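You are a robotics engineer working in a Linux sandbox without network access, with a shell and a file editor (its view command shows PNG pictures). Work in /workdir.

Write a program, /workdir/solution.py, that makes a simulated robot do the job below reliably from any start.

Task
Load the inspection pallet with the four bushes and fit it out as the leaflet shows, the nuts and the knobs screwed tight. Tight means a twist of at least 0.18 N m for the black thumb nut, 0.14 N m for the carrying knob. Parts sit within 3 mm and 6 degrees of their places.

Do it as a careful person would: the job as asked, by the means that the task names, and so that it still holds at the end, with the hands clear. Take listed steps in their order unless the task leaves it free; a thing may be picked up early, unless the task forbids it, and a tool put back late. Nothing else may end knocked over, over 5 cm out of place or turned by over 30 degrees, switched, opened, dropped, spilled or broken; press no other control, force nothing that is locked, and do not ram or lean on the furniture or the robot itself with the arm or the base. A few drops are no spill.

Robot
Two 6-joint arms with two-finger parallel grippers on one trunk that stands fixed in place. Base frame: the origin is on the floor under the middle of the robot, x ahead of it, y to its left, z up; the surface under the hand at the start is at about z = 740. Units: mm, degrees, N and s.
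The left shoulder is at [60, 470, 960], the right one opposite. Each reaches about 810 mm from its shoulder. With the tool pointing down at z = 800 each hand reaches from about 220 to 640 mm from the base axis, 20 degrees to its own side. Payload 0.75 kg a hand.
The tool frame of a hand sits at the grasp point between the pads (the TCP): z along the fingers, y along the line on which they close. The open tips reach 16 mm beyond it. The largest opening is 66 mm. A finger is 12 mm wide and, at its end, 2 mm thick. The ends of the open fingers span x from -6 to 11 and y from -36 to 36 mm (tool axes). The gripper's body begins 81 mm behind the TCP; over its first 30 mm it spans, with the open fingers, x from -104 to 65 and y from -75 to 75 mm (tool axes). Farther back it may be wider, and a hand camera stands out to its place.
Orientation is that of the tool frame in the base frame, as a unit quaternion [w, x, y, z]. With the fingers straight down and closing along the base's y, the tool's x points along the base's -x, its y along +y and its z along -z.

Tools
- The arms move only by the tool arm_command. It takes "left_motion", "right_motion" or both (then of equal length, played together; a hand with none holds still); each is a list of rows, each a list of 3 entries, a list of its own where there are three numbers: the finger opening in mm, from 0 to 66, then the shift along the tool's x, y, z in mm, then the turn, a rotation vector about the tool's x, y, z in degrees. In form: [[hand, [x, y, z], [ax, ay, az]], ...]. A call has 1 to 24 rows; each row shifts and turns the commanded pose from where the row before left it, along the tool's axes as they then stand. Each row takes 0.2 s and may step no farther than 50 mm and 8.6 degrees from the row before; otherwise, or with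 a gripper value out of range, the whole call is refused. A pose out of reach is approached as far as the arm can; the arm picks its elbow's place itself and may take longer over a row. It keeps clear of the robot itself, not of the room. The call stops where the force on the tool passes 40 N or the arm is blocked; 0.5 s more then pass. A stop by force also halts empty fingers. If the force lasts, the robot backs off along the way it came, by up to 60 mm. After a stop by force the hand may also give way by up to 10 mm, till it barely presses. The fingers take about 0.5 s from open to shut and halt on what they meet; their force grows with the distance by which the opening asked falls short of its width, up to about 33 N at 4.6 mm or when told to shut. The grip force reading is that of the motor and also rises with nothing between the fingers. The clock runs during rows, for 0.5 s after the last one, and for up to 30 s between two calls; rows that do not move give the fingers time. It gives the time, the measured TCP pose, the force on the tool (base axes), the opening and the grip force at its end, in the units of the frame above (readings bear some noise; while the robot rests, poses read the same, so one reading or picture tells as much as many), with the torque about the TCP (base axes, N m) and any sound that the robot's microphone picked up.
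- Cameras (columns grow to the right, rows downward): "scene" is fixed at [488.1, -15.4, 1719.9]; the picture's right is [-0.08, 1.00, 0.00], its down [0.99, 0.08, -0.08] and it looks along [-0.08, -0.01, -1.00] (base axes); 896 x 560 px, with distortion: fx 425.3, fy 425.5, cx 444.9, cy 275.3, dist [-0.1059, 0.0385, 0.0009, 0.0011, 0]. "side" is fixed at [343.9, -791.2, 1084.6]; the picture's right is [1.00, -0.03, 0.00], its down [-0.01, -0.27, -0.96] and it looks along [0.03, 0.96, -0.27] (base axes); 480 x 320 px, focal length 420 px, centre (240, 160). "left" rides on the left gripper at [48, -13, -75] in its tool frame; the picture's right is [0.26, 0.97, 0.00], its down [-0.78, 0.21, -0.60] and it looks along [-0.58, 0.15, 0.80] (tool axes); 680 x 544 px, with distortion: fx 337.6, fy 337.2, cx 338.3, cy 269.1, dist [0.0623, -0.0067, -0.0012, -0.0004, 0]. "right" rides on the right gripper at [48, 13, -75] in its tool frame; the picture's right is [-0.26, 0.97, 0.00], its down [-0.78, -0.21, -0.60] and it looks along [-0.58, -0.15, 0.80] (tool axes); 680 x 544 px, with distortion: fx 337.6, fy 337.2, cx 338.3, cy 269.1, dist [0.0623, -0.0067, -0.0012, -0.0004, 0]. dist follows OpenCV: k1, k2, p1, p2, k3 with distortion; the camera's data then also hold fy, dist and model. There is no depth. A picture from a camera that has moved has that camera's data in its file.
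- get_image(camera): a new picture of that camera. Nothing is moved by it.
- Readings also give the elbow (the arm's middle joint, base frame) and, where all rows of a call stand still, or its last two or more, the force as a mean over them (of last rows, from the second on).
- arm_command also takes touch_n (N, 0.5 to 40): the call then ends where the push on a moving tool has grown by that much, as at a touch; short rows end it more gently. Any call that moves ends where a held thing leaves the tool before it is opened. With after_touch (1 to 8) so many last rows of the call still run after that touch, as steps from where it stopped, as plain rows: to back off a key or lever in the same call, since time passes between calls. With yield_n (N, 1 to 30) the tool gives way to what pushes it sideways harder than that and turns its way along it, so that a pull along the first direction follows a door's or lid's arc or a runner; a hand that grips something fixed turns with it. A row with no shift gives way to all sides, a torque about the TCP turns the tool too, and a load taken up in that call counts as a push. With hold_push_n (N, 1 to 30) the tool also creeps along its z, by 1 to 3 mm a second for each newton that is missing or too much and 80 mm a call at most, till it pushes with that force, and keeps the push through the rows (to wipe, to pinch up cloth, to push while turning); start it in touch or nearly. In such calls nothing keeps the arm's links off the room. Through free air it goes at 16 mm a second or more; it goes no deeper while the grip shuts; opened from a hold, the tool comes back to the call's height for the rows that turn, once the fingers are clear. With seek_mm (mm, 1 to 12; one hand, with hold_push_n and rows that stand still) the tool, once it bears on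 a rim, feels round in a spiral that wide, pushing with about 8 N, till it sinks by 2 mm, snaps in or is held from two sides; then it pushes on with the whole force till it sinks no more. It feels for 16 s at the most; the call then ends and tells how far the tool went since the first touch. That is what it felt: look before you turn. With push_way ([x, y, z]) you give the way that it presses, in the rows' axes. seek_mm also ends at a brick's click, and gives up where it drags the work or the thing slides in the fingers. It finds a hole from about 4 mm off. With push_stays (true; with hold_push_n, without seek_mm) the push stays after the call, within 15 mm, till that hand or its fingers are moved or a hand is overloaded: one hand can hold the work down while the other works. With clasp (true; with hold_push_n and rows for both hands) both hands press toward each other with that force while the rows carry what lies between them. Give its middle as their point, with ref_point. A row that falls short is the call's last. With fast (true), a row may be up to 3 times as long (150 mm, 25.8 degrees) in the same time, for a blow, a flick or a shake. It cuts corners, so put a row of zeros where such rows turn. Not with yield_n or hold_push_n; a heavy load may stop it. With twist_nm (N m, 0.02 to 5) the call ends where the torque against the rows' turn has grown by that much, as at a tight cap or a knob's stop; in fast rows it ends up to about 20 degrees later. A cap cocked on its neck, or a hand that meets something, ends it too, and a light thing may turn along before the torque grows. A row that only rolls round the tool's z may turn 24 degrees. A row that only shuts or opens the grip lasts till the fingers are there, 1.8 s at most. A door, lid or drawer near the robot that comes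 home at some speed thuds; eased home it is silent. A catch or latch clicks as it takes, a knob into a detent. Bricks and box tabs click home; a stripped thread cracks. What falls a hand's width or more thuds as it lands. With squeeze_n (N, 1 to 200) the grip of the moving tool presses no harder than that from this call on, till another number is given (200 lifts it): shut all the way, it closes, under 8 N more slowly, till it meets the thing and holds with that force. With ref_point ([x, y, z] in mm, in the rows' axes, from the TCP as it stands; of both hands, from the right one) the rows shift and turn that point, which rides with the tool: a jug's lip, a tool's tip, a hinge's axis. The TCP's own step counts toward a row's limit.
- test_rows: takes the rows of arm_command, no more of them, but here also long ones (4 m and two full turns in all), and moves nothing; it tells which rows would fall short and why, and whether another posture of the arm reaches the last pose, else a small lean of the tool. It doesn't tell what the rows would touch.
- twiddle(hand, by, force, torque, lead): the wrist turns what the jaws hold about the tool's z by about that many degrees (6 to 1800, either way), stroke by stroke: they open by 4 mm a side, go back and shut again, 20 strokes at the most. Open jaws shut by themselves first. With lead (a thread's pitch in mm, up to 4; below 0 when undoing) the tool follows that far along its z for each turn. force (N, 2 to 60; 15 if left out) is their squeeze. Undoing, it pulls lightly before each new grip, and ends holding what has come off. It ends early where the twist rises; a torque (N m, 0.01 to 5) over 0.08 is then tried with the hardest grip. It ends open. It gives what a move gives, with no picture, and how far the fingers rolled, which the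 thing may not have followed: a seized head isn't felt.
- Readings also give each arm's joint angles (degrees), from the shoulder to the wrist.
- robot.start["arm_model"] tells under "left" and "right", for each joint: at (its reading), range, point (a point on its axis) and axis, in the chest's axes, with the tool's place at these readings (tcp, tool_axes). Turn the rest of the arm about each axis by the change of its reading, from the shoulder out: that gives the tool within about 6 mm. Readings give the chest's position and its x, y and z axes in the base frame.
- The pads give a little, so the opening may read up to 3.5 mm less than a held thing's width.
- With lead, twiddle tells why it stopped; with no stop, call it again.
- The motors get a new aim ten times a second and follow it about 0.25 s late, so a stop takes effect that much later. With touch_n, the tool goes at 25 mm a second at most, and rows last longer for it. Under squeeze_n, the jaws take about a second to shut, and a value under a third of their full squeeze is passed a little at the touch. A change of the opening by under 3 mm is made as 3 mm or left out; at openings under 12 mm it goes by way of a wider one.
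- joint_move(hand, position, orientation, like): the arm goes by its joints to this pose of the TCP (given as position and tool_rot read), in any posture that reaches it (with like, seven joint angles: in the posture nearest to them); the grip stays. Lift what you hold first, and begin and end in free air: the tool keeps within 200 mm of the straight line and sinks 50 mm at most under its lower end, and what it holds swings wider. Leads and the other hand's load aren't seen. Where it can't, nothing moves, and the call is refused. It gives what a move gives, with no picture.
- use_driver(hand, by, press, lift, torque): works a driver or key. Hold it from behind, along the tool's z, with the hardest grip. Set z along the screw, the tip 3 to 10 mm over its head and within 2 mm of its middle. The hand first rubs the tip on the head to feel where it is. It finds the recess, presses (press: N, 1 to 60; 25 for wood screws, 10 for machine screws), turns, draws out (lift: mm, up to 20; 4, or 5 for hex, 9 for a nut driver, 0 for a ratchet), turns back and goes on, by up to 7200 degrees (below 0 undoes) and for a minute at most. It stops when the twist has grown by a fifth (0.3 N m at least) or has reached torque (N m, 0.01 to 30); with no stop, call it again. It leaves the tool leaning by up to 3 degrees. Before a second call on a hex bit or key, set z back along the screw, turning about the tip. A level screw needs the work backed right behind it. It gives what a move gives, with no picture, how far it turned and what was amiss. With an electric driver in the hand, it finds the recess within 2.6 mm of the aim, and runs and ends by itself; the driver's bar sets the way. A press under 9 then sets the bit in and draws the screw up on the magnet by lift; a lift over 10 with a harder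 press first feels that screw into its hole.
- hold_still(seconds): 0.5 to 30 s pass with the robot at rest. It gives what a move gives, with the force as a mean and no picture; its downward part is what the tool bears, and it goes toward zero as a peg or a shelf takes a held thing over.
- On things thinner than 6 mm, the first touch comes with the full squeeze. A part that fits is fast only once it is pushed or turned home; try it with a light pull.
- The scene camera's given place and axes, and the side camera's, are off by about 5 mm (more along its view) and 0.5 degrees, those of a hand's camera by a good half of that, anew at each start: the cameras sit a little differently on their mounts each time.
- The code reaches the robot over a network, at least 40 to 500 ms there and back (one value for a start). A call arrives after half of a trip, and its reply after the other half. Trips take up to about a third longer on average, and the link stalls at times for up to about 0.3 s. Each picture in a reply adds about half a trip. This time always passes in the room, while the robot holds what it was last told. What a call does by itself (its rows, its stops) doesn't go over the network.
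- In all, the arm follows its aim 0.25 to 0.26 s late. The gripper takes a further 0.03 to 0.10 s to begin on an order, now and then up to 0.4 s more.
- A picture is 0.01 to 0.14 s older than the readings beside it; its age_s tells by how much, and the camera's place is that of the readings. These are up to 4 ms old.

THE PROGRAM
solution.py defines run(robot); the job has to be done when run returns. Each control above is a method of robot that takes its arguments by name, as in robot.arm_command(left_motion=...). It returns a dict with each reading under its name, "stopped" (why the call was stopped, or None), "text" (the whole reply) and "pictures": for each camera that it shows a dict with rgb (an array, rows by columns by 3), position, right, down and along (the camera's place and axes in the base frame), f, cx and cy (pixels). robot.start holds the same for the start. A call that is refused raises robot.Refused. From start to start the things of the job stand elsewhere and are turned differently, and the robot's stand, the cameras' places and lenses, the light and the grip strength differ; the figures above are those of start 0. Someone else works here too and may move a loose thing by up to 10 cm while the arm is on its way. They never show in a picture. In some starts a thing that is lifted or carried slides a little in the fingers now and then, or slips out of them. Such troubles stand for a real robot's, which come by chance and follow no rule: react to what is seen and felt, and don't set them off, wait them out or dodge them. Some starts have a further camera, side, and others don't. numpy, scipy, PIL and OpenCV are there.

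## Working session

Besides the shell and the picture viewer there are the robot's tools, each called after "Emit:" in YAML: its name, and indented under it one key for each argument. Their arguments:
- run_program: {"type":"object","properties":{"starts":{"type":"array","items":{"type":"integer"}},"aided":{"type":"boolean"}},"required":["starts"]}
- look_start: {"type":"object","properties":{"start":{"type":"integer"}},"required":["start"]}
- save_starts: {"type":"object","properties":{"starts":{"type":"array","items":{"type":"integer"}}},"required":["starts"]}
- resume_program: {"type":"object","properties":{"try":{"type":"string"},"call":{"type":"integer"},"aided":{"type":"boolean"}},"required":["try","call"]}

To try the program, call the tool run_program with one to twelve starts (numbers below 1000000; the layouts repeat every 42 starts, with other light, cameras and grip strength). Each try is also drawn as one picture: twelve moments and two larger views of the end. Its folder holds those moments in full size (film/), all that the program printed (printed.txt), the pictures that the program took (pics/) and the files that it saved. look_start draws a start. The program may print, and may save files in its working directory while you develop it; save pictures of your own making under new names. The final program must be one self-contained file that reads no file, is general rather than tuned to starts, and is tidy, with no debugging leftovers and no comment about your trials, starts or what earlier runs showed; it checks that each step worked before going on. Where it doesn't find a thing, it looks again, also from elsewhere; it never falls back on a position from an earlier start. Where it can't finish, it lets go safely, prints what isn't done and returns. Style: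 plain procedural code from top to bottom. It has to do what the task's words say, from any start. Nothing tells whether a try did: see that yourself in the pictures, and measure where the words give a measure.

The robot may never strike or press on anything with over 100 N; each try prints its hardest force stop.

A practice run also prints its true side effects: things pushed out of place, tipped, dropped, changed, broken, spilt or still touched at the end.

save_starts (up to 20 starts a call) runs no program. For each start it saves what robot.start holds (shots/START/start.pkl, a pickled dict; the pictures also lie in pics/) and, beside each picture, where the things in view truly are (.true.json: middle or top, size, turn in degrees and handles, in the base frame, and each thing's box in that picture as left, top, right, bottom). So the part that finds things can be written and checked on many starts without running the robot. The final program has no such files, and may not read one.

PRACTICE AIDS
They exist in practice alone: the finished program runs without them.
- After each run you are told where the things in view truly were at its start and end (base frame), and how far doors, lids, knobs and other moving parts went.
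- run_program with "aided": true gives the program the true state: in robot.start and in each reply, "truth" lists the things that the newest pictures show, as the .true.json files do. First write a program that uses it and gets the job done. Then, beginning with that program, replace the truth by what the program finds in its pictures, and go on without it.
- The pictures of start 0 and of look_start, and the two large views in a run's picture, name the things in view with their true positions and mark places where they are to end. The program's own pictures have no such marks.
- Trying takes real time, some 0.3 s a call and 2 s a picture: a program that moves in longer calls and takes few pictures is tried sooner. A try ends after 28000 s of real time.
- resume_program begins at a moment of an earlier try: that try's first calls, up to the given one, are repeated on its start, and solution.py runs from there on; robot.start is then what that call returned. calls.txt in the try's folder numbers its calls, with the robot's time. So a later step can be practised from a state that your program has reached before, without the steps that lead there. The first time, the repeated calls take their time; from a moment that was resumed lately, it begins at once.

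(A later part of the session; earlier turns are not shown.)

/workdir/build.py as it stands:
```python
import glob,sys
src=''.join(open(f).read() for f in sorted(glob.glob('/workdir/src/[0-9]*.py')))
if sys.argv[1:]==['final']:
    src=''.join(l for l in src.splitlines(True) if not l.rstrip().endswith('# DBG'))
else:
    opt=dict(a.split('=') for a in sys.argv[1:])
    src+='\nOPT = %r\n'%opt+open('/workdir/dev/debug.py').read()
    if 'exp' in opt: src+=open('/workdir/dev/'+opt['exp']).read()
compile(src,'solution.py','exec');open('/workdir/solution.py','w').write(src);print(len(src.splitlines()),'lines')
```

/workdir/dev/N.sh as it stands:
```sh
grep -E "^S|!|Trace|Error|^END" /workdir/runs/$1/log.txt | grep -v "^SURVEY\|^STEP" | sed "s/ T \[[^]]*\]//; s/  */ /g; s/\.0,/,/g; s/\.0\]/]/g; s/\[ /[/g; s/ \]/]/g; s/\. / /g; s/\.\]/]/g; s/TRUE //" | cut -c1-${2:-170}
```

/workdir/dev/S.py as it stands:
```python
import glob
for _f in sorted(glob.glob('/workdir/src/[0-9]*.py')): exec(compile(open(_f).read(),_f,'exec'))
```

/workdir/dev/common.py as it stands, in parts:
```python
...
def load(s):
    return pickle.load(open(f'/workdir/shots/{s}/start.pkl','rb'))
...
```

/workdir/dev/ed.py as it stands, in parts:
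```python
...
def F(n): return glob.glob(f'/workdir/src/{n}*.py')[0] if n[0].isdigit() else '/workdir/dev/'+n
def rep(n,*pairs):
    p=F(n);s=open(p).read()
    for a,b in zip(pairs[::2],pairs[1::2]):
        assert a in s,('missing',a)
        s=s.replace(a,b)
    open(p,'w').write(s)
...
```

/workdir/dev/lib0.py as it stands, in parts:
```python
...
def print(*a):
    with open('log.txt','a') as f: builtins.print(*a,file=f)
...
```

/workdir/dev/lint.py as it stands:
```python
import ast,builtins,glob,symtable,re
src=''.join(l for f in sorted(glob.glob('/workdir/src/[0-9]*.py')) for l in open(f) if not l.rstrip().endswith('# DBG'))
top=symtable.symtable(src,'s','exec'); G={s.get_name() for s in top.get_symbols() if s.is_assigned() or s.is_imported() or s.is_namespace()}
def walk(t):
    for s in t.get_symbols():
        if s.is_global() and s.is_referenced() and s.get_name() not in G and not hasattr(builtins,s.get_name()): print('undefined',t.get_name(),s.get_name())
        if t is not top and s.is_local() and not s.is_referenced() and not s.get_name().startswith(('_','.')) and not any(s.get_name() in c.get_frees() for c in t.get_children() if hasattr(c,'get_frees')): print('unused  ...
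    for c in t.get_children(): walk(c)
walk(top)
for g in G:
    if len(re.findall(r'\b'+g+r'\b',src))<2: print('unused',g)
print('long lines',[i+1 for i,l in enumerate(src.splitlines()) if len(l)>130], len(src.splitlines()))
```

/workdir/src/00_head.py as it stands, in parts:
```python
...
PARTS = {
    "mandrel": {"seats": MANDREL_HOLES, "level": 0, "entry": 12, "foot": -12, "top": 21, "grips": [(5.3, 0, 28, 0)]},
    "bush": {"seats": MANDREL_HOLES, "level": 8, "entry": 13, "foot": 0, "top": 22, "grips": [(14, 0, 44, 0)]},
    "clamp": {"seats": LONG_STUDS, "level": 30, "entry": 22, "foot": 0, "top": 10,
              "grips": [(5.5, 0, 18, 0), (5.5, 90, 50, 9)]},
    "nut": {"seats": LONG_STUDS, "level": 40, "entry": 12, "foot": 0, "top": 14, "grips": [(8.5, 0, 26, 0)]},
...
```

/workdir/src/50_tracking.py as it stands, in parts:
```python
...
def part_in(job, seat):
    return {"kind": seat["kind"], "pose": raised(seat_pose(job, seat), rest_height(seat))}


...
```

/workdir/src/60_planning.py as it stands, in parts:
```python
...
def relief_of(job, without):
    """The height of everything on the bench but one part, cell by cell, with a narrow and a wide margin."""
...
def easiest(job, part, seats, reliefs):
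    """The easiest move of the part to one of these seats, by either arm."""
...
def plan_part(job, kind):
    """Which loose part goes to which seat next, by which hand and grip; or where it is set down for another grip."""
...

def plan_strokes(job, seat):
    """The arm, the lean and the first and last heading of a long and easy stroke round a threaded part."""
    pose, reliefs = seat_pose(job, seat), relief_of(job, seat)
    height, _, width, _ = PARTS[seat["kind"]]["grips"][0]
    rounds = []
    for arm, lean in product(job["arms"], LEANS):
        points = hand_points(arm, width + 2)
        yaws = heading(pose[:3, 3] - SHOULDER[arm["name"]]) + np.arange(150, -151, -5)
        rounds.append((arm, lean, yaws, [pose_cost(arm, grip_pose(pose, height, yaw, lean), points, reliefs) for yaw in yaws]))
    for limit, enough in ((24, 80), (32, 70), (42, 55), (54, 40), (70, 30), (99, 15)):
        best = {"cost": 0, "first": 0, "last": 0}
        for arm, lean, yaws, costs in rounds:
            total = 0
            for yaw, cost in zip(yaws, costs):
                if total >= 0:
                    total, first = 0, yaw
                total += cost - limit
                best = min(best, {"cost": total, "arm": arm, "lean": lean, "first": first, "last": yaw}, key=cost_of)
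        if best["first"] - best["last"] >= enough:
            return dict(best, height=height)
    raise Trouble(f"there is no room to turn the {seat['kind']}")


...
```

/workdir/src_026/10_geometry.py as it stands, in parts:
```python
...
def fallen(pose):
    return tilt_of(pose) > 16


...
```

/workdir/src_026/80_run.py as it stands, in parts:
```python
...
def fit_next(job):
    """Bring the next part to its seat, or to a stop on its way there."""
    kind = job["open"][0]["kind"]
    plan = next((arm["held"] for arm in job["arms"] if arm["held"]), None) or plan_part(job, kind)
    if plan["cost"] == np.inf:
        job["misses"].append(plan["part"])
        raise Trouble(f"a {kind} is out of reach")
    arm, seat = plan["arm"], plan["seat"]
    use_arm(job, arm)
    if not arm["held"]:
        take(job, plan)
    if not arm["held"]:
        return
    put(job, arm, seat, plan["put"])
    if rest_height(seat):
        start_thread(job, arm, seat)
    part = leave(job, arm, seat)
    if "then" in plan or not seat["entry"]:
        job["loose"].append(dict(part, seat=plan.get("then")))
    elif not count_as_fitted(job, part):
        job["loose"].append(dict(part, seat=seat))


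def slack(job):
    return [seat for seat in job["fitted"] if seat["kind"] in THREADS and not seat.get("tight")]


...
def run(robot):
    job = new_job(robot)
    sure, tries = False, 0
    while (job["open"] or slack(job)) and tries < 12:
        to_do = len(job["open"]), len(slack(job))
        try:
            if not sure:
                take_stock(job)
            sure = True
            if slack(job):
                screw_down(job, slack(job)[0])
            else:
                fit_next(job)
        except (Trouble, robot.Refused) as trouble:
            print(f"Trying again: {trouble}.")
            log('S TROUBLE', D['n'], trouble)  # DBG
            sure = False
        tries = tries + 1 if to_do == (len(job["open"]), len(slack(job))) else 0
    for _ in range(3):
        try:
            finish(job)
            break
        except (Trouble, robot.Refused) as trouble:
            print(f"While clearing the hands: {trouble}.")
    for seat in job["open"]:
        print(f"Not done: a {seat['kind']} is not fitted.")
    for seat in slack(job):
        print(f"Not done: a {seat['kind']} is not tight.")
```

```bash
cd /workdir; bash dev/N.sh 027_start103 200 | head -14; cat dev/t_plan.py; ls runs/027_start103/job_*
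```

```text
S mode 3 0
SPLAN 19 ball RELAY 14 right cost 51 lean 0 take 28 put 46 [546 -207 760] 0 -> [100 -52 0] 0 4.3s
S DROP 32 ball 2 [526 -169 885]
S TROUBLE 32 dropped on purpose
S sees [([523, -171, 760], 0.1)] [([541, -156, 771], 0), ([518, -171, 783], 0), ([595, -154, 771], 0)]
SPLAN 38 ball 14 right cost 1 lean 4 take 33 put 46 [523 -171 760] 0 -> [100 -52 0] 0 1.6s
S put 63 ball [0 0 0] above -0.6 [0 0 0] yaw -165 tilt 2 pal 509 35 -90
S done 67 ball 22 [0.14 -0.15 0.18] [0 0 0] yaw -165 tilt 0 pal 509 35 -90
SPLAN 67 ball RELAY 14 right cost 93 lean 44 take 91 put 57 [598 -151 760] 0 -> [-100 -52 0] 0 2.0s
S DROP 82 ball 1 [598 -159 861]
S TROUBLE 82 dropped on purpose
S sees [([585, -151, 760], 0.2)] [([541, -156, 771], 0), ([457, -65, 772], 0), ([587, -154, 777], 24)]
SPLAN 88 ball 14 right cost 54 lean 44 take 91 put 57 [585 -151 760] 0 -> [-100 -52 0] 0 1.8s
SPLAN 91 ball 13 right cost 111 lean 40 take -7 put 57 [596 -152 769] 25 -> [-100 -52 0] 0 2.9s
import sys,time; sys.path.insert(0,'/workdir/dev')
exec(open('/workdir/dev/S.py').read())
from common import load,truth
KN={'blue mandrel':('mandrel',760),'turned bush':('bush',740),'datum ball':('ball',760),'bridge clamp':('clamp',740),'black thumb nut':('nut',740),'carrying knob':('knob',740)}
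park=use_arm=travel=lambda *a:None
def mk(s):
    global hand_view
    class R:
        start=load(s)
        def get_image(self,camera): return self.start
    job=new_job(R())
    hand_view=lambda arm: view_of(R.start['pictures']['scene'])
    try: survey(job)
    except Trouble as e: print(s,e); return
    job['loose']=[p for p in job['loose'] if p['doubt']<1.5]
    job['boards']=[b for b in job['boards'] if b[0][0,3]>430 and abs(heading(b[0][:,0]))<35]
    T=truth(s); job['errors'][18:]=*T[0]['centre'][:2],T[0]['yaw']
    for cam in ('scene','left','right'):
      for t in truth(s,cam):
        if t['name'] in KN:
            k,z=KN[t['name']]
            if not any(p['kind']==k and norm(p['pose'][:2,3]-t['centre'][:2])<20 for p in job['loose']): job['loose'].append({'kind':k,'pose':upright(*t['centre'][:2],z,t['yaw'])})
    return job
if __name__=='__main__':
  for s in map(int,sys.argv[1:]):
    job=mk(s); out=[]; t0=time.time()
    if job is None: continue
    while job['open']:
        kind=job['open'][0]['kind']
        try: p=plan_part(job,kind)
        except Trouble as e: p={'cost':0,'seat':job['open'][0],'part':None,'arm':{'name':'-'},'lean':0,'width':0}
        if p['cost']==np.inf: p=dict(p,cost=999,arm={'name':'-'},lean=0,width=0)
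        job['loose']=[q for q in job['loose'] if q is not p['part']]
        w='%s%s%d/%d'%(kind[:2],p['arm']['name'][0].upper(),p['cost'],p['lean'])+('^' if p['width']==13 else '')
        seat=p.get('then',p['seat']); bad=p['cost']>50 or '^' in w
        if 'then' in p: w+='RELAY'
        job['fitted'].append(seat); job['open']=[q for q in job['open'] if q is not seat]
        if kind in THREADS:
            try: q=plan_strokes(job,seat); w+='(%s%d:%d)'%(q['arm']['name'][0],q['lean'],q['first']-q['last']); bad|=q['first']-q['last']<95
            except Trouble: w+='(NO)'; bad=True
            if kind=='nut': q=plan_deep_strokes(job,seat); w+='[%s%d:%.0f]'%(q['arm']['name'][0],q['lean'],q['cost']); bad|=q['cost']>35 or q['lean']>8
        if bad: out.append(w)
    print(s,' '.join(out),'%.0fs'%(time.time()-t0),flush=True)
runs/027_start103/job_0019.pkl
runs/027_start103/job_0038.pkl
runs/027_start103/job_0067.pkl
runs/027_start103/job_0088.pkl
runs/027_start103/job_0091.pkl
runs/027_start103/job_0133.pkl
runs/027_start103/job_0138.pkl
runs/027_start103/job_0149.pkl
runs/027_start103/job_0162.pkl
runs/027_start103/job_0167.pkl
runs/027_start103/job_0193.pkl
runs/027_start103/job_0206.pkl
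runs/027_start103/job_0219.pkl
```

```bash
cd /workdir; bash dev/L.sh 027_start107 325 343 220 | cut -c1-220; cat dev/L.sh
```

```text
 go 325 r [509. -167.8 771.] miss [0.83 1.31 0.92] rot 0.3 F [-5.1 -2.4 -0.3] g 26.4/33
 fit 326 track_held [0.25 0.05 -1.8 -0.17 -0.21 -0.08] hits 130 share 0.86
 held mandrel grip pt [4.21 0.06 11.5] axis [25.8 0.31] on pallet [43.23 35.17 21.27] tilt 0.2
 fit 326 track_pallet [0.32 -0.09 0.2 0. -0.06 -0.02] hits 122 share 0.94
 pallet True moved [-0.12 -0.29 -0.23 -0.06 0. 0.02] point [43.15 34.88 9.03]
 go 327 r [509.1 -167.9 766.] miss [1.14 1.36 1.94] rot 0.4 F [1.8 1.8 -1.3] g 26.4/33
 go 328 r [509.1 -167.9 764.] miss [0.82 1.25 -0.26] rot 0.3 F [-2.5 -1.1 1.] g 26.4/33
 go 329 r [509.1 -167.9 764.] miss [-1.09 0.71 -0.25] rot 0.3 F [2.4 0.3 -0.8] g 26.4/33
 go 330 r [509.1 -167.9 764.] miss [0.35 0.18 -0.14] rot 0.2 F [-2. -0.4 0.] g 26.4/33
 push 331 r [509. -167.9 760.2] miss [-2.12 -0.54 -1.56] rot 0.4 F [-0.7 -0.7 -0.2] g 26.4/33
 push 332 r [509. -167.9 759.] miss [-2.22 -0.6 -2.59] rot 0.6 F [-0.8 -0.7 3.4] g 26.4/33
 push 333 r [509. -167.9 759.] miss [-2.44 -0.68 -2.61] rot 0.5 F [-2.1 0.5 5.6] g 26.4/33
 push 334 r [509. -167.9 759.] miss [-2.44 -0.78 -2.61] rot 0.3 F [3.4 1.5 5.5] g 26.4/33
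 push 335 r [509. -167.9 759.] miss [-2.57 -0.82 -2.63] rot 0.4 F [2.1 0.7 5.2] g 26.4/33
 down 3.0 [513.71 -165.45 761.6] F [4.2 1.2 7.4] g 26.4/33
 fit 337 track_held [0.25 0.05 -1.82 -0.18 -0.35 -0.08] hits 130 share 0.86
 held mandrel grip pt [4.21 0.05 11.48] axis [25.94 0.3] on pallet [40.01 40.36 12.61] tilt 2.3
 fit 337 track_pallet [0.07 0.11 -0.18 0.02 -0.03 0.01] hits 106 share 0.93
 pallet True moved [0.11 -0.08 0.16 -0.03 -0.02 -0.01] point [39.87 40.68 0.79]
S put 337 mandrel [0. 0. 0.] above 12.8 TRUE [-1.6 4.6 11.] yaw 64 tilt 3 pal 474 -130 -88
 go 338 r [513.6 -165.5 769.] miss [0.12 0.58 4.25] rot 0.3 F [0.5 0.5 -0.7] g 26.4/33
 fit 339 track_held [0.25 0.06 -1.82 -0.11 -0.39 -0.05] hits 130 share 0.86
 held mandrel grip pt [4.21 0.06 11.48] axis [25.97 0.37] on pallet [40.67 40.13 15.73] tilt 2.2
 fit 339 track_pallet [-0.29 -0.06 0.27 0.01 0. -0.01] hits 120 share 0.94
 pallet True moved [-0.06 0.3 -0.26 0. -0.01 0.01] point [40.4 40.83 3.48]
 go 340 r [508.8 -167.9 766.] miss [0.62 1.01 0.12] rot 0.2 F [-5.2 -3. 0.1] g 26.4/33
 go 341 r [508.8 -167.9 764.] miss [0.23 1.29 1.87] rot 0.2 F [1.1 0.8 -1.4] g 26.4/33
 go 342 r [508.8 -167.9 764.] miss [0.82 1.41 1.55] rot 0.2 F [-2.8 -1.4 -0.1] g 26.4/33
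 go 343 r [508.8 -167.9 764.] miss [0.82 1.41 1.55] rot 0.1 F [-2.8 -1.4 -0.1] g 26.4/33
END 343 sim 832 real 1151
#!/bin/bash
# L.sh run from to : compact log lines between call numbers
awk -v a=$2 -v b=$3 '{if($2 ~ /^[0-9]+$/ && $1!="down") n=$2} n>=a && n<=b' /workdir/runs/$1/log.txt | sed 's/ T \[[^]]*\]//; s/ |.*//; s/ sd .*//; s/  */ /g; s/\[ /[/g; s/ \]/]/g' | cut -c1-${4:-200}
```

```bash
cd /workdir; cat dev/ed.py; cat > /tmp/e1.py <<'EOF'
exec(open('/workdir/dev/ed.py').read())
rep('60','''def plan_strokes(job, seat):''','''def make_way(job, part, target):
    """Where no hand takes a part to the target, have a fitted one of its kind go on there. Tells whether one can."""
    def cost(seat):
        return (easiest(job, part_in(job, seat), [target], relief_of(job, seat))["cost"]
                + easiest(job, part, [seat], relief_of(dict(job, fitted=[]), part))["cost"])

    seat = min((seat for seat in job["fitted"] if seat["kind"] == part["kind"]), key=cost, default=None)
    if seat is None or fallen(part["pose"]) or PARTS[part["kind"]]["foot"] == 0 or cost(seat) > 150:
        return False
    job["fitted"] = [other for other in job["fitted"] if other is not seat]
    job["open"].insert(0, seat)
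    job["loose"].insert(0, dict(part_in(job, seat), seat=target))
    return True


def plan_strokes(job, seat):''')
rep('80','''    if plan["cost"] == np.inf:
        job["misses"]''','''    if plan["cost"] == np.inf:
        if plan["part"].get("doubt", 0) < 1.5 and make_way(job, plan["part"], plan["seat"]):
            return
        job["misses"]''')
EOF
python3 /tmp/e1.py; python3 build.py final; cat dev/F.py; cat > /tmp/t13.py <<'EOF'
exec(open('/workdir/dev/F.py').read())
job=pickle.load(open('/workdir/runs/027_start103/job_0133.pkl','rb'))
for a in job['arms']: a['errors']=job['errors'][a['first']:a['first']+9]
p=plan_part(job,'ball'); print(p['cost'],p['seat']['place'][:3,3],p['part'].get('doubt'))
print(make_way(job,p['part'],p['seat']))
p=plan_part(job,'ball'); print(p['cost'],p['arm']['name'],p['part']['pose'][:3,3],p['seat']['place'][:3,3])
EOF
python3 /tmp/t13.py
```

```text
import glob
def F(n): return glob.glob(f'/workdir/src/{n}*.py')[0] if n[0].isdigit() else '/workdir/dev/'+n
def rep(n,*pairs):
    p=F(n);s=open(p).read()
    for a,b in zip(pairs[::2],pairs[1::2]):
        assert a in s,('missing',a)
        s=s.replace(a,b)
    open(p,'w').write(s)
def cut(n,a,b,new):
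    p=F(n);s=open(p).read();i=s.index(a);j=s.index(b,i+1) if b else len(s)
    open(p,'w').write(s[:i]+new+s[j:])
1632 lines
import sys,time,json,os,pickle; sys.path.insert(0,'/workdir/dev')
exec(open('/workdir/dev/S.py').read())
from common import load,truth,tile
np.set_printoptions(suppress=True,precision=2,linewidth=200)
def recs(run,name='fits.pkl'):
    out=[]
    with open(f'/workdir/runs/{run}/{name}','rb') as f:
        while True:
            try: out.append(dict(pickle.load(f),run=run))
            except EOFError: return out
def pic(f):
    p=json.load(open(f[:-4]+'.json')); p['rgb']=cv2.imread(f)[...,::-1].copy(); return p
_IDX={}
def file_for(r):
    run=r['run']; c=f'/workdir/runs/{run}/index.json'
    if run not in _IDX and not os.path.exists(c):
        th=lambda im:cv2.resize(im.astype(np.float32),(34,27),interpolation=cv2.INTER_AREA).ravel()
        P=[f for f in glob.glob(f'/workdir/runs/{run}/pics/*.png') if 'left' in f or 'right' in f]; A=np.array([th(255*(cv2.imread(f)/255)**.7-.5) for f in P])
        O=sorted(glob.glob(f'/workdir/runs/{run}/o*.jpg')); B=np.array([th(cv2.imread(f)) for f in O]); out={}
        for f,a in zip(P,A):
            d=np.median(np.abs(B-a),1)
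            if d.min()<.3: out[int(O[d.argmin()][-8:-4])]=f
        json.dump(out,open(c,'w'))
    if run not in _IDX: _IDX[run]=json.load(open(c))
    return _IDX[run].get(str(r['n']))
def view_for(r):
    v=view_of(pic(file_for(r)),r['mount'])
    for side in (1,-1):
        points=finger_points(r['opening'],side); blot(v['hidden'],v,points[points[:,2]>-31],3); blot(v['hidden'],v,points[points[:,2]<-28],3)
    v['pose']=r['cam']; return v
def marked(v,fit,half=70,scale=3,tag=''):
    im=cv2.resize((255*(v['rgb']/255)**.7).astype(np.uint8),None,fx=scale,fy=scale,interpolation=cv2.INTER_CUBIC)
    c=project(v,fit['pose'][:3,3])
    if 'marks' in fit:
        c=fit['marks'][2].mean(0)
        for p,h in zip(fit['marks'][2],fit['marks'][1]): cv2.circle(im,tuple(((p+.5)*scale-.5).round().astype(int).tolist()),1,(0,255,0) if h else (255,0,255),-1)
    im=cv2.getRectSubPix(im,(2*half*scale,)*2,tuple((c*scale).tolist())); cv2.putText(im,tag,(3,14),0,.5,(255,255,0),1); return im
def show(ims,n): cv2.imwrite('/workdir/v/m.png',tile(ims,n)[...,::-1])
inf [-100.   52.    0.] 0.125
True
14.865562772453096 left [459.35 -62.03 761.  ] [-100.   52.    0.]
```

```bash
cd /workdir; cat > /tmp/e2.py <<'EOF'
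exec(open('/workdir/dev/ed.py').read())
rep('80','''    sure, tries = False, 0
    while (job["open"] or slack(job)) and tries < 12:
        to_do = len(job["open"]), len(slack(job))
''','''    sure, tries, since = False, 0, clock(job)
    while (job["open"] or slack(job)) and tries < 12 and clock(job) - since < 1200:
        to_do = len(job["open"]), len(slack(job))
''','''        tries = tries + 1 if to_do == (len(job["open"]), len(slack(job))) else 0
''','''        tries += 1
        if to_do != (len(job["open"]), len(slack(job))):
            tries, since = 0, clock(job)
''','''def slack(job):''','''def clock(job):
    return max(arm["reply"]["time"] for arm in job["arms"])


def slack(job):''')
EOF
python3 /tmp/e2.py; python3 build.py final; python3 dev/lint.py | grep -v "unused local"; python3 build.py cap=2700 wall=7500; cp -r src src_028; ls -d runs/025_* runs/021_* | tr '\n' ' '
```

```text
1638 lines
unused run
long lines [] 1638
1765 lines
runs/021_start1 runs/021_start13 runs/021_start14 runs/021_start17 runs/021_start2 runs/021_start35 runs/021_start37 runs/021_start6 runs/025_start0 runs/025_start10 runs/025_start15 runs/025_start16 runs/025_start19 runs/025_start2 runs/025_start22 runs/025_start28 runs/025_start29 runs/025_start35 runs/025_start36 runs/025_start4 
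```

Emit:
run_program:
  starts: [134,135,137,138,142,144,146,147,150,152,163,164]

```text
start 134: the program ran to its end; ended at 1131 s after 528 calls; force stops 0; side effects: none; picture: runs/028_start134/film.png
truly, at the start (base frame, mm): inspection pallet middle [551.0, -184.0, 777.0], turned -95.0 degrees; blue mandrel middle [423.0, -372.0, 764.0], turned 94.0 degrees; turned bush middle [319.0, -12.0, 751.0], turned 138.0 degrees; blue mandrel middle [427.0, -426.0, 764.0], turned 94.0 degrees; turned bush middle [419.0, -8.0, 751.0], turned 83.0 degrees; blue mandrel middle [477.0, -368.0, 764.0], turned 94.0 degrees; turned bush middle [616.0, -2.0, 751.0], turned -144.0 degrees; blue mandrel middle [481.0, -422.0, 764.0], turned 94.0 degrees; turned bush middle [492.0, 30.0, 751.0], turned -49.0 degrees; datum ball middle [531.0, -364.0, 771.0], turned 94.0 degrees; datum ball middle [535.0, -418.0, 771.0], turned 94.0 degrees; datum ball middle [585.0, -361.0, 771.0], turned 94.0 degrees; bridge clamp middle [359.0, -231.0, 745.0], turned -168.0 degrees; bridge clamp middle [369.0, -144.0, 745.0], turned -59.0 degrees; black thumb nut middle [353.0, -304.0, 747.0], turned -158.0 degrees; carrying knob middle [305.0, -222.0, 760.0], turned 104.0 degrees
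truly, at the end (base frame, mm): inspection pallet middle [398.0, -130.0, 777.0], turned -44.0 degrees; blue mandrel middle [404.0, -186.0, 765.0], turned 138.0 degrees; turned bush middle [404.0, -186.0, 780.0], turned 158.0 degrees; blue mandrel middle [343.0, -126.0, 765.0], turned 156.0 degrees; turned bush middle [454.0, -134.0, 780.0], turned 107.0 degrees; blue mandrel middle [393.0, -75.0, 765.0], turned -171.0 degrees; turned bush middle [342.0, -126.0, 780.0], turned -174.0 degrees; blue mandrel middle [454.0, -134.0, 765.0], turned 154.0 degrees; turned bush middle [393.0, -75.0, 780.0], turned -38.0 degrees; datum ball middle [531.0, -364.0, 771.0], turned 94.0 degrees; datum ball middle [535.0, -418.0, 771.0], turned 94.0 degrees; datum ball middle [585.0, -361.0, 771.0], turned 94.0 degrees; bridge clamp middle [428.0, -159.0, 796.0], turned -40.0 degrees; bridge clamp middle [368.0, -101.0, 796.0], turned -43.0 degrees; black thumb nut middle [353.0, -304.0, 747.0], turned -158.0 degrees; carrying knob middle [305.0, -222.0, 760.0], turned 104.0 degrees
Trying again: the nut is not where it was put.
Trying again: stopped in row 9 (right hand): the arm was blocked.
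Trying again: stopped in row 3 (right hand): the held thing left the tool.
Trying again: the nut is not where it was.
Trying again: stopped in row 5 (right hand): the held thing left the tool.
Trying again: stopped in row 6 (right hand): the held thing left the tool.
Trying again: stopped in row 5 (right hand): the held thing left the tool.
Not done: a nut is not fitted.
Not done: a nut is not fitted.
Not done: a knob is not fitted.
Not done: a knob is not fitted.
Not done: a ball is not fitted.
Not done: a ball is not fitted.
Not done: a ball is not fitted.

start 135: the program ran to its end; ended at 2764 s after 1493 calls; force stops 0; side effects: none; picture: runs/028_start135/film.png
truly, at the start (base frame, mm): inspection pallet middle [501.0, 27.0, 777.0], turned -88.0 degrees; blue mandrel middle [408.0, -146.0, 764.0], turned 90.0 degrees; turned bush middle [363.0, 263.0, 751.0], turned 160.0 degrees; blue mandrel middle [408.0, -200.0, 764.0], turned 90.0 degrees; turned bush middle [508.0, 205.0, 751.0], turned 131.0 degrees; blue mandrel middle [462.0, -146.0, 764.0], turned 90.0 degrees; turned bush middle [353.0, 86.0, 751.0], turned 164.0 degrees; blue mandrel middle [462.0, -200.0, 764.0], turned 90.0 degrees; turned bush middle [618.0, 282.0, 751.0], turned -123.0 degrees; datum ball middle [516.0, -146.0, 771.0], turned 90.0 degrees; datum ball middle [516.0, -200.0, 771.0], turned 90.0 degrees; datum ball middle [570.0, -146.0, 771.0], turned 90.0 degrees; bridge clamp middle [308.0, -133.0, 745.0], turned -72.0 degrees; bridge clamp middle [305.0, 184.0, 745.0], turned 4.0 degrees; black thumb nut middle [613.0, 118.0, 747.0], turned -116.0 degrees; carrying knob middle [416.0, -302.0, 760.0], turned -10.0 degrees
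truly, at the end (base frame, mm): inspection pallet middle [486.0, 19.0, 777.0], turned -91.0 degrees; blue mandrel middle [524.0, 60.0, 765.0], turned 145.0 degrees; turned bush middle [453.0, 62.0, 780.0], turned 145.0 degrees; blue mandrel middle [521.0, -24.0, 765.0], turned 143.0 degrees; turned bush middle [524.0, 60.0, 780.0], turned 128.0 degrees; blue mandrel middle [452.0, 62.0, 765.0], turned 151.0 degrees; turned bush middle [520.0, -24.0, 780.0], turned 141.0 degrees; blue mandrel middle [450.0, -22.0, 765.0], turned 100.0 degrees; turned bush middle [451.0, -22.0, 780.0], turned -159.0 degrees; datum ball middle [431.0, -80.0, 772.0], turned 91.0 degrees; datum ball middle [541.0, 118.0, 772.0], turned 83.0 degrees; datum ball middle [437.0, 121.0, 772.0], turned 45.0 degrees; bridge clamp middle [484.0, -23.0, 796.0], turned 88.0 degrees; bridge clamp middle [487.0, 61.0, 796.0], turned 90.0 degrees; black thumb nut middle [487.0, 61.0, 808.0], turned -165.0 degrees; carrying knob middle [484.0, -82.0, 781.0], turned 25.0 degrees

start 137: the program ran to its end; ended at 2088 s after 1106 calls; force stops 0; side effects: none; picture: runs/028_start137/film.png
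truly, at the start (base frame, mm): inspection pallet middle [453.0, -113.0, 777.0], turned -89.0 degrees; blue mandrel middle [358.0, -297.0, 764.0], turned 89.0 degrees; turned bush middle [319.0, -18.0, 751.0], turned -134.0 degrees; blue mandrel middle [357.0, -351.0, 764.0], turned 89.0 degrees; turned bush middle [504.0, 64.0, 751.0], turned 74.0 degrees; blue mandrel middle [412.0, -298.0, 764.0], turned 89.0 degrees; turned bush middle [391.0, 67.0, 751.0], turned 172.0 degrees; blue mandrel middle [411.0, -352.0, 764.0], turned 89.0 degrees; turned bush middle [452.0, 139.0, 751.0], turned 153.0 degrees; datum ball middle [466.0, -299.0, 771.0], turned 89.0 degrees; datum ball middle [465.0, -353.0, 771.0], turned 89.0 degrees; datum ball middle [520.0, -300.0, 771.0], turned 89.0 degrees; bridge clamp middle [268.0, -217.0, 745.0], turned 77.0 degrees; bridge clamp middle [300.0, 112.0, 745.0], turned -64.0 degrees; black thumb nut middle [306.0, -119.0, 747.0], turned -20.0 degrees; carrying knob middle [297.0, -423.0, 760.0], turned -16.0 degrees
truly, at the end (base frame, mm): inspection pallet middle [445.0, -118.0, 777.0], turned -86.0 degrees; blue mandrel middle [406.0, -79.0, 765.0], turned 81.0 degrees; turned bush middle [412.0, -162.0, 780.0], turned -149.0 degrees; blue mandrel middle [412.0, -163.0, 765.0], turned 91.0 degrees; turned bush middle [477.0, -74.0, 780.0], turned 31.0 degrees; blue mandrel middle [477.0, -74.0, 766.0], turned 99.0 degrees; turned bush middle [482.0, -157.0, 780.0], turned 143.0 degrees; blue mandrel middle [483.0, -158.0, 765.0], turned 108.0 degrees; turned bush middle [407.0, -79.0, 780.0], turned 91.0 degrees; datum ball middle [400.0, -222.0, 772.0], turned 102.0 degrees; datum ball middle [385.0, -23.0, 772.0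], turned 118.0 degrees; datum ball middle [489.0, -15.0, 772.0], turned 146.0 degrees; bridge clamp middle [442.0, -77.0, 796.0], turned 95.0 degrees; bridge clamp middle [449.0, -160.0, 796.0], turned -85.0 degrees; black thumb nut middle [448.0, -160.0, 808.0], turned -17.0 degrees; carrying knob middle [437.0, -18.0, 781.0], turned 155.0 degrees
Trying again: the clamp is not where it was.

start 138: the program ran to its end; ended at 2804 s after 1319 calls; force stops 0; side effects: none; picture: runs/028_start138/film.png
truly, at the start (base frame, mm): inspection pallet middle [469.0, -27.0, 777.0], turned -84.0 degrees; blue mandrel middle [364.0, -207.0, 764.0], turned 92.0 degrees; turned bush middle [382.0, 155.0, 751.0], turned 110.0 degrees; blue mandrel middle [366.0, -261.0, 764.0], turned 92.0 degrees; turned bush middle [400.0, 223.0, 751.0], turned -5.0 degrees; blue mandrel middle [418.0, -205.0, 764.0], turned 92.0 degrees; turned bush middle [471.0, 154.0, 751.0], turned 126.0 degrees; blue mandrel middle [420.0, -259.0, 764.0], turned 92.0 degrees; turned bush middle [553.0, 156.0, 751.0], turned 104.0 degrees; datum ball middle [472.0, -203.0, 771.0], turned 92.0 degrees; datum ball middle [474.0, -257.0, 771.0], turned 92.0 degrees; datum ball middle [526.0, -201.0, 771.0], turned 92.0 degrees; bridge clamp middle [302.0, -22.0, 745.0], turned 104.0 degrees; bridge clamp middle [288.0, 217.0, 745.0], turned 31.0 degrees; black thumb nut middle [296.0, -196.0, 747.0], turned -160.0 degrees; carrying knob middle [326.0, -103.0, 760.0], turned 90.0 degrees
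truly, at the end (base frame, mm): inspection pallet middle [461.0, -31.0, 777.0], turned -87.0 degrees; blue mandrel middle [494.0, 13.0, 766.0], turned 156.0 degrees; turned bush middle [498.0, -72.0, 780.0], turned 49.0 degrees; blue mandrel middle [428.0, -75.0, 765.0], turned 72.0 degrees; turned bush middle [429.0, -75.0, 780.0], turned 50.0 degrees; blue mandrel middle [499.0, -71.0, 765.0], turned 43.0 degrees; turned bush middle [424.0, 9.0, 780.0], turned 118.0 degrees; blue mandrel middle [423.0, 9.0, 765.0], turned 60.0 degrees; turned bush middle [494.0, 12.0, 780.0], turned 111.0 degrees; datum ball middle [403.0, 66.0, 772.0], turned 97.0 degrees; datum ball middle [415.0, -134.0, 772.0], turned 94.0 degrees; datum ball middle [507.0, 72.0, 772.0], turned 164.0 degrees; bridge clamp middle [462.0, -73.0, 796.0], turned 92.0 degrees; bridge clamp middle [457.0, 11.0, 796.0], turned 96.0 degrees; black thumb nut middle [463.0, -73.0, 808.0], turned 163.0 degrees; carrying knob middle [455.0, 70.0, 781.0], turned 130.0 degrees
Trying again: stopped in row 7 (left hand): the held thing left the tool.
Trying again: the bush is not where it was.
Trying again: stopped in row 5 (right hand): the held thing left the tool.

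start 142: the program ran to its end; ended at 2626 s after 1439 calls; force stops 0; side effects: none; picture: runs/028_start142/film.png
truly, at the start (base frame, mm): inspection pallet middle [539.0, -116.0, 777.0], turned -81.0 degrees; blue mandrel middle [409.0, -286.0, 764.0], turned 83.0 degrees; turned bush middle [343.0, 105.0, 751.0], turned 17.0 degrees; blue mandrel middle [402.0, -340.0, 764.0], turned 83.0 degrees; turned bush middle [512.0, 59.0, 751.0], turned -162.0 degrees; blue mandrel middle [462.0, -293.0, 764.0], turned 83.0 degrees; turned bush middle [443.0, 61.0, 751.0], turned -11.0 degrees; blue mandrel middle [456.0, -346.0, 764.0], turned 83.0 degrees; turned bush middle [600.0, 113.0, 751.0], turned 71.0 degrees; datum ball middle [516.0, -299.0, 771.0], turned 83.0 degrees; datum ball middle [510.0, -353.0, 771.0], turned 83.0 degrees; datum ball middle [570.0, -305.0, 771.0], turned 83.0 degrees; bridge clamp middle [337.0, -242.0, 745.0], turned 34.0 degrees; bridge clamp middle [610.0, 49.0, 745.0], turned 75.0 degrees; black thumb nut middle [506.0, -480.0, 747.0], turned 175.0 degrees; carrying knob middle [366.0, -418.0, 760.0], turned -3.0 degrees
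truly, at the end (base frame, mm): inspection pallet middle [535.0, -118.0, 777.0], turned -80.0 degrees; blue mandrel middle [564.0, -71.0, 765.0], turned 132.0 degrees; turned bush middle [508.0, -166.0, 780.0], turned -11.0 degrees; blue mandrel middle [507.0, -166.0, 765.0], turned 88.0 degrees; turned bush middle [564.0, -71.0, 780.0], turned 157.0 degrees; blue mandrel middle [577.0, -154.0, 765.0], turned 80.0 degrees; turned bush middle [576.0, -154.0, 780.0], turned -34.0 degrees; blue mandrel middle [493.0, -83.0, 765.0], turned 104.0 degrees; turned bush middle [494.0, -83.0, 780.0], turned 32.0 degrees; datum ball middle [501.0, -226.0, 772.0], turned 91.0 degrees; datum ball middle [467.0, -28.0, 772.0], turned 117.0 degrees; datum ball middle [570.0, -11.0, 772.0], turned 69.0 degrees; bridge clamp middle [543.0, -159.0, 796.0], turned -80.0 degrees; bridge clamp middle [528.0, -78.0, 796.0], turned 100.0 degrees; black thumb nut middle [528.0, -77.0, 808.0], turned 129.0 degrees; carrying knob middle [552.0, -218.0, 781.0], turned 37.0 degrees

start 144: the program ran to its end; ended at 2227 s after 1188 calls; force stops 0; side effects: none; picture: runs/028_start144/film.png
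truly, at the start (base frame, mm): inspection pallet middle [480.0, -126.0, 777.0], turned -93.0 degrees; blue mandrel middle [431.0, -318.0, 764.0], turned 94.0 degrees; turned bush middle [449.0, 64.0, 751.0], turned -11.0 degrees; blue mandrel middle [435.0, -372.0, 764.0], turned 94.0 degrees; turned bush middle [470.0, 142.0, 751.0], turned -173.0 degrees; blue mandrel middle [485.0, -315.0, 764.0], turned 94.0 degrees; turned bush middle [607.0, 37.0, 751.0], turned -145.0 degrees; blue mandrel middle [489.0, -368.0, 764.0], turned 94.0 degrees; turned bush middle [324.0, 45.0, 751.0], turned 24.0 degrees; datum ball middle [539.0, -311.0, 771.0], turned 94.0 degrees; datum ball middle [543.0, -365.0, 771.0], turned 94.0 degrees; datum ball middle [593.0, -307.0, 771.0], turned 94.0 degrees; bridge clamp middle [342.0, -189.0, 745.0], turned 66.0 degrees; bridge clamp middle [319.0, -53.0, 745.0], turned 128.0 degrees; black thumb nut middle [343.0, -414.0, 747.0], turned 123.0 degrees; carrying knob middle [327.0, -122.0, 760.0], turned -54.0 degrees
truly, at the end (base frame, mm): inspection pallet middle [471.0, -132.0, 777.0], turned -90.0 degrees; blue mandrel middle [507.0, -174.0, 766.0], turned 109.0 degrees; turned bush middle [507.0, -174.0, 780.0], turned -67.0 degrees; blue mandrel middle [436.0, -174.0, 765.0], turned 90.0 degrees; turned bush middle [437.0, -90.0, 780.0], turned 125.0 degrees; blue mandrel middle [508.0, -90.0, 766.0], turned 88.0 degrees; turned bush middle [508.0, -90.0, 780.0], turned -154.0 degrees; blue mandrel middle [436.0, -90.0, 765.0], turned 99.0 degrees; turned bush middle [437.0, -174.0, 780.0], turned 2.0 degrees; datum ball middle [419.0, -232.0, 772.0], turned 110.0 degrees; datum ball middle [419.0, -32.0, 772.0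], turned 121.0 degrees; datum ball middle [524.0, -32.0, 772.0], turned 111.0 degrees; bridge clamp middle [471.0, -90.0, 796.0], turned 90.0 degrees; bridge clamp middle [472.0, -174.0, 796.0], turned 89.0 degrees; black thumb nut middle [471.0, -174.0, 808.0], turned 157.0 degrees; carrying knob middle [471.0, -31.0, 781.0], turned 13.0 degrees

start 146: the program ran to its end; ended at 2679 s after 1484 calls; force stops 0; side effects: none; picture: runs/028_start146/film.png
truly, at the start (base frame, mm): inspection pallet middle [518.0, -63.0, 777.0], turned -86.0 degrees; blue mandrel middle [374.0, -249.0, 764.0], turned 92.0 degrees; turned bush middle [340.0, 36.0, 751.0], turned 55.0 degrees; blue mandrel middle [376.0, -303.0, 764.0], turned 92.0 degrees; turned bush middle [547.0, 177.0, 751.0], turned -2.0 degrees; blue mandrel middle [428.0, -247.0, 764.0], turned 92.0 degrees; turned bush middle [579.0, 102.0, 751.0], turned 90.0 degrees; blue mandrel middle [430.0, -301.0, 764.0], turned 92.0 degrees; turned bush middle [424.0, 120.0, 751.0], turned 167.0 degrees; datum ball middle [482.0, -246.0, 771.0], turned 92.0 degrees; datum ball middle [484.0, -300.0, 771.0], turned 92.0 degrees; datum ball middle [536.0, -244.0, 771.0], turned 92.0 degrees; bridge clamp middle [342.0, -158.0, 745.0], turned -8.0 degrees; bridge clamp middle [380.0, -55.0, 745.0], turned 7.0 degrees; black thumb nut middle [296.0, -199.0, 747.0], turned -103.0 degrees; carrying knob middle [314.0, -286.0, 760.0], turned -169.0 degrees
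truly, at the end (base frame, mm): inspection pallet middle [507.0, -59.0, 777.0], turned -82.0 degrees; blue mandrel middle [477.0, -106.0, 766.0], turned 81.0 degrees; turned bush middle [478.0, -106.0, 780.0], turned 39.0 degrees; blue mandrel middle [536.0, -13.0, 765.0], turned -178.0 degrees; turned bush middle [547.0, -96.0, 780.0], turned -43.0 degrees; blue mandrel middle [466.0, -23.0, 765.0], turned 153.0 degrees; turned bush middle [466.0, -23.0, 780.0], turned 83.0 degrees; blue mandrel middle [548.0, -96.0, 765.0], turned 147.0 degrees; turned bush middle [535.0, -13.0, 780.0], turned -128.0 degrees; datum ball middle [442.0, 32.0, 772.0], turned 140.0 degrees; datum ball middle [470.0, -166.0, 772.0], turned 107.0 degrees; datum ball middle [545.0, 47.0, 772.0], turned 130.0 degrees; bridge clamp middle [514.0, -101.0, 796.0], turned -81.0 degrees; bridge clamp middle [502.0, -17.0, 796.0], turned -82.0 degrees; black thumb nut middle [513.0, -101.0, 808.0], turned -73.0 degrees; carrying knob middle [521.0, -159.0, 781.0], turned -147.0 degrees
Trying again: the bush is not where it was.

start 147: the program ran to its end; ended at 2331 s after 1280 calls; force stops 0; side effects: none; picture: runs/028_start147/film.png
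truly, at the start (base frame, mm): inspection pallet middle [459.0, -65.0, 777.0], turned -90.0 degrees; blue mandrel middle [369.0, -246.0, 764.0], turned 92.0 degrees; turned bush middle [346.0, 44.0, 751.0], turned 71.0 degrees; blue mandrel middle [371.0, -300.0, 764.0], turned 92.0 degrees; turned bush middle [501.0, 198.0, 751.0], turned -73.0 degrees; blue mandrel middle [423.0, -244.0, 764.0], turned 92.0 degrees; turned bush middle [459.0, 99.0, 751.0], turned 127.0 degrees; blue mandrel middle [425.0, -298.0, 764.0], turned 92.0 degrees; turned bush middle [280.0, 58.0, 751.0], turned -88.0 degrees; datum ball middle [477.0, -242.0, 771.0], turned 92.0 degrees; datum ball middle [479.0, -296.0, 771.0], turned 92.0 degrees; datum ball middle [531.0, -239.0, 771.0], turned 92.0 degrees; bridge clamp middle [541.0, 103.0, 745.0], turned -175.0 degrees; bridge clamp middle [341.0, 138.0, 745.0], turned -152.0 degrees; black thumb nut middle [276.0, -50.0, 747.0], turned 136.0 degrees; carrying knob middle [289.0, -185.0, 760.0], turned -61.0 degrees
truly, at the end (base frame, mm): inspection pallet middle [450.0, -63.0, 777.0], turned -85.0 degrees; blue mandrel middle [488.0, -101.0, 765.0], turned 89.0 degrees; turned bush middle [418.0, -107.0, 780.0], turned 61.0 degrees; blue mandrel middle [417.0, -108.0, 766.0], turned 84.0 degrees; turned bush middle [481.0, -18.0, 780.0], turned -105.0 degrees; blue mandrel middle [411.0, -23.0, 765.0], turned 95.0 degrees; turned bush middle [412.0, -23.0, 780.0], turned 120.0 degrees; blue mandrel middle [482.0, -18.0, 765.0], turned 23.0 degrees; turned bush middle [488.0, -101.0, 780.0], turned -114.0 degrees; datum ball middle [389.0, 33.0, 772.0], turned 118.0 degrees; datum ball middle [406.0, -167.0, 772.0],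 turned 111.0 degrees; datum ball middle [493.0, 41.0, 772.0], turned 85.0 degrees; bridge clamp middle [445.0, -21.0, 796.0], turned 96.0 degrees; bridge clamp middle [453.0, -105.0, 796.0], turned -87.0 degrees; black thumb nut middle [446.0, -21.0, 808.0], turned 75.0 degrees; carrying knob middle [458.0, -163.0, 781.0], turned -51.0 degrees

start 150: the program ran to its end; ended at 2677 s after 1254 calls; force stops 0; side effects: none; picture: runs/028_start150/film.png
truly, at the start (base frame, mm): inspection pallet middle [477.0, -51.0, 777.0], turned -91.0 degrees; blue mandrel middle [429.0, -226.0, 764.0], turned 79.0 degrees; turned bush middle [415.0, 167.0, 751.0], turned 118.0 degrees; blue mandrel middle [418.0, -279.0, 764.0], turned 79.0 degrees; turned bush middle [346.0, -47.0, 751.0], turned 175.0 degrees; blue mandrel middle [482.0, -236.0, 764.0], turned 79.0 degrees; turned bush middle [604.0, -11.0, 751.0], turned 89.0 degrees; blue mandrel middle [471.0, -289.0, 764.0], turned 79.0 degrees; turned bush middle [357.0, 35.0, 751.0], turned 146.0 degrees; datum ball middle [535.0, -246.0, 771.0], turned 79.0 degrees; datum ball middle [524.0, -299.0, 771.0], turned 79.0 degrees; datum ball middle [588.0, -257.0, 771.0], turned 79.0 degrees; bridge clamp middle [482.0, 164.0, 745.0], turned -160.0 degrees; bridge clamp middle [342.0, 107.0, 745.0], turned -107.0 degrees; black thumb nut middle [352.0, -239.0, 747.0], turned 44.0 degrees; carrying knob middle [400.0, -402.0, 760.0], turned 150.0 degrees
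truly, at the end (base frame, mm): inspection pallet middle [463.0, -54.0, 777.0], turned -87.0 degrees; blue mandrel middle [500.0, -95.0, 765.0], turned 58.0 degrees; turned bush middle [426.0, -14.0, 780.0], turned 80.0 degrees; blue mandrel middle [428.0, -97.0, 765.0], turned 68.0 degrees; turned bush middle [428.0, -97.0, 780.0], turned 158.0 degrees; blue mandrel middle [425.0, -14.0, 765.0], turned 93.0 degrees; turned bush middle [496.0, -11.0, 780.0], turned 68.0 degrees; blue mandrel middle [496.0, -11.0, 766.0], turned 6.0 degrees; turned bush middle [499.0, -95.0, 780.0], turned 130.0 degrees; datum ball middle [510.0, 48.0, 772.0], turned 74.0 degrees; datum ball middle [416.0, -156.0, 772.0], turned 98.0 degrees; datum ball middle [406.0, 43.0, 772.0], turned 122.0 degrees; bridge clamp middle [460.0, -12.0, 796.0], turned 92.0 degrees; bridge clamp middle [464.0, -95.0, 796.0], turned -88.0 degrees; black thumb nut middle [465.0, -96.0, 808.0], turned 17.0 degrees; carrying knob middle [467.0, -155.0, 781.0], turned -164.0 degrees
Trying again: the clamp is not where it was.

start 152: the program ran to its end; ended at 2300 s after 1264 calls; force stops 0; side effects: none; picture: runs/028_start152/film.png
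truly, at the start (base frame, mm): inspection pallet middle [459.0, -65.0, 777.0], turned -90.0 degrees; blue mandrel middle [344.0, -255.0, 764.0], turned 99.0 degrees; turned bush middle [342.0, -18.0, 751.0], turned -27.0 degrees; blue mandrel middle [352.0, -308.0, 764.0], turned 99.0 degrees; turned bush middle [338.0, 81.0, 751.0], turned 20.0 degrees; blue mandrel middle [397.0, -247.0, 764.0], turned 99.0 degrees; turned bush middle [568.0, 14.0, 751.0], turned 93.0 degrees; blue mandrel middle [406.0, -300.0, 764.0], turned 99.0 degrees; turned bush middle [565.0, 131.0, 751.0], turned 179.0 degrees; datum ball middle [450.0, -238.0, 771.0], turned 99.0 degrees; datum ball middle [459.0, -292.0, 771.0], turned 99.0 degrees; datum ball middle [504.0, -230.0, 771.0], turned 99.0 degrees; bridge clamp middle [299.0, -97.0, 745.0], turned -180.0 degrees; bridge clamp middle [444.0, 168.0, 745.0], turned -53.0 degrees; black thumb nut middle [292.0, 176.0, 747.0], turned 104.0 degrees; carrying knob middle [562.0, -132.0, 760.0], turned 166.0 degrees
truly, at the end (base frame, mm): inspection pallet middle [446.0, -67.0, 777.0], turned -85.0 degrees; blue mandrel middle [485.0, -106.0, 765.0], turned 106.0 degrees; turned bush middle [485.0, -106.0, 780.0], turned -40.0 degrees; blue mandrel middle [415.0, -112.0, 765.0], turned 100.0 degrees; turned bush middle [415.0, -112.0, 780.0], turned 5.0 degrees; blue mandrel middle [407.0, -28.0, 765.0], turned 101.0 degrees; turned bush middle [477.0, -22.0, 780.0], turned 109.0 degrees; blue mandrel middle [478.0, -22.0, 765.0], turned 15.0 degrees; turned bush middle [407.0, -28.0, 780.0], turned 165.0 degrees; datum ball middle [386.0, 29.0, 772.0], turned 125.0 degrees; datum ball middle [403.0, -171.0, 772.0],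 turned 117.0 degrees; datum ball middle [490.0, 37.0, 772.0], turned 61.0 degrees; bridge clamp middle [449.0, -109.0, 796.0], turned 94.0 degrees; bridge clamp middle [443.0, -25.0, 796.0], turned -85.0 degrees; black thumb nut middle [443.0, -25.0, 808.0], turned 2.0 degrees; carrying knob middle [438.0, 34.0, 781.0], turned -143.0 degrees

start 163: the program ran to its end; ended at 3691 s after 2089 calls; force stops 0; side effects: ip ball0 is still touched; picture: runs/028_start163/film.png
truly, at the start (base frame, mm): inspection pallet middle [594.0, -117.0, 777.0], turned -97.0 degrees; blue mandrel middle [460.0, -304.0, 764.0], turned 98.0 degrees; turned bush middle [391.0, -232.0, 751.0], turned -117.0 degrees; blue mandrel middle [468.0, -358.0, 764.0], turned 98.0 degrees; turned bush middle [467.0, 136.0, 751.0], turned 21.0 degrees; blue mandrel middle [514.0, -297.0, 764.0], turned 98.0 degrees; turned bush middle [463.0, -28.0, 751.0], turned -2.0 degrees; blue mandrel middle [521.0, -350.0, 764.0], turned 98.0 degrees; turned bush middle [578.0, 109.0, 751.0], turned 110.0 degrees; datum ball middle [567.0, -290.0, 771.0], turned 98.0 degrees; datum ball middle [575.0, -343.0, 771.0], turned 98.0 degrees; datum ball middle [621.0, -282.0, 771.0], turned 98.0 degrees; bridge clamp middle [502.0, 65.0, 745.0], turned 162.0 degrees; bridge clamp middle [368.0, -110.0, 745.0], turned 123.0 degrees; black thumb nut middle [394.0, 46.0, 747.0], turned -61.0 degrees; carrying knob middle [389.0, -412.0, 760.0], turned -125.0 degrees
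truly, at the end (base frame, mm): inspection pallet middle [568.0, -123.0, 777.0], turned -89.0 degrees; blue mandrel middle [534.0, -166.0, 765.0], turned 117.0 degrees; turned bush middle [534.0, -166.0, 780.0], turned -111.0 degrees; blue mandrel middle [603.0, -80.0, 765.0], turned -164.0 degrees; turned bush middle [533.0, -81.0, 780.0], turned -28.0 degrees; blue mandrel middle [605.0, -164.0, 765.0], turned 134.0 degrees; turned bush middle [605.0, -163.0, 780.0], turned -21.0 degrees; blue mandrel middle [532.0, -82.0, 765.0], turned 170.0 degrees; turned bush middle [603.0, -81.0, 780.0], turned 27.0 degrees; datum ball middle [515.0, -23.0, 794.0], turned -151.0 degrees; datum ball middle [575.0, -343.0, 771.0], turned 98.0 degrees; datum ball middle [621.0, -282.0, 771.0], turned 98.0 degrees; bridge clamp middle [567.0, -82.0, 796.0], turned 90.0 degrees; bridge clamp middle [568.0, -165.0, 796.0], turned 92.0 degrees; black thumb nut middle [567.0, -81.0, 808.0], turned -130.0 degrees; carrying knob middle [566.0, -22.0, 781.0], turned -170.0 degrees
Trying again: the ball does not go in.
Trying again: the ball does not go in.
Trying again: the ball is not where it was.
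Trying again: the ball was gone when the fingers closed.
Trying again: the ball was gone when the fingers closed.
Trying again: the fingers did not close well on the ball.

start 164: the program ran to its end; ended at 2202 s after 1195 calls; force stops 0; side effects: none; picture: runs/028_start164/film.png
truly, at the start (base frame, mm): inspection pallet middle [453.0, -65.0, 777.0], turned -93.0 degrees; blue mandrel middle [335.0, -247.0, 764.0], turned 88.0 degrees; turned bush middle [312.0, 133.0, 751.0], turned 158.0 degrees; blue mandrel middle [334.0, -301.0, 764.0], turned 88.0 degrees; turned bush middle [326.0, 38.0, 751.0], turned -123.0 degrees; blue mandrel middle [389.0, -249.0, 764.0], turned 88.0 degrees; turned bush middle [403.0, 118.0, 751.0], turned 117.0 degrees; blue mandrel middle [387.0, -303.0, 764.0], turned 88.0 degrees; turned bush middle [482.0, 146.0, 751.0], turned -175.0 degrees; datum ball middle [443.0, -251.0, 771.0], turned 88.0 degrees; datum ball middle [441.0, -305.0, 771.0], turned 88.0 degrees; datum ball middle [497.0, -253.0, 771.0], turned 88.0 degrees; bridge clamp middle [554.0, 139.0, 745.0], turned 150.0 degrees; bridge clamp middle [282.0, -261.0, 745.0], turned -9.0 degrees; black thumb nut middle [299.0, -86.0, 747.0], turned 18.0 degrees; carrying knob middle [306.0, -365.0, 760.0], turned -156.0 degrees
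truly, at the end (base frame, mm): inspection pallet middle [444.0, -64.0, 777.0], turned -89.0 degrees; blue mandrel middle [409.0, -107.0, 765.0], turned 68.0 degrees; turned bush middle [479.0, -21.0, 780.0], turned 111.0 degrees; blue mandrel middle [479.0, -21.0, 765.0], turned 152.0 degrees; turned bush middle [480.0, -106.0, 780.0], turned -138.0 degrees; blue mandrel middle [408.0, -23.0, 765.0], turned 78.0 degrees; turned bush middle [410.0, -107.0, 780.0], turned 166.0 degrees; blue mandrel middle [480.0, -106.0, 765.0], turned 93.0 degrees; turned bush middle [409.0, -23.0, 780.0], turned 169.0 degrees; datum ball middle [495.0, 37.0, 772.0], turned -173.0 degrees; datum ball middle [394.0, -165.0, 772.0], turned 106.0 degrees; datum ball middle [391.0, 36.0, 772.0], turned 116.0 degrees; bridge clamp middle [444.0, -23.0, 796.0], turned 91.0 degrees; bridge clamp middle [444.0, -106.0, 796.0], turned 91.0 degrees; black thumb nut middle [444.0, -22.0, 808.0], turned -24.0 degrees; carrying knob middle [445.0, -165.0, 781.0], turned -119.0 degrees
Trying again: the bush is not where it was.
Trying again: stopped in row 6 (right hand): the held thing left the tool.
```

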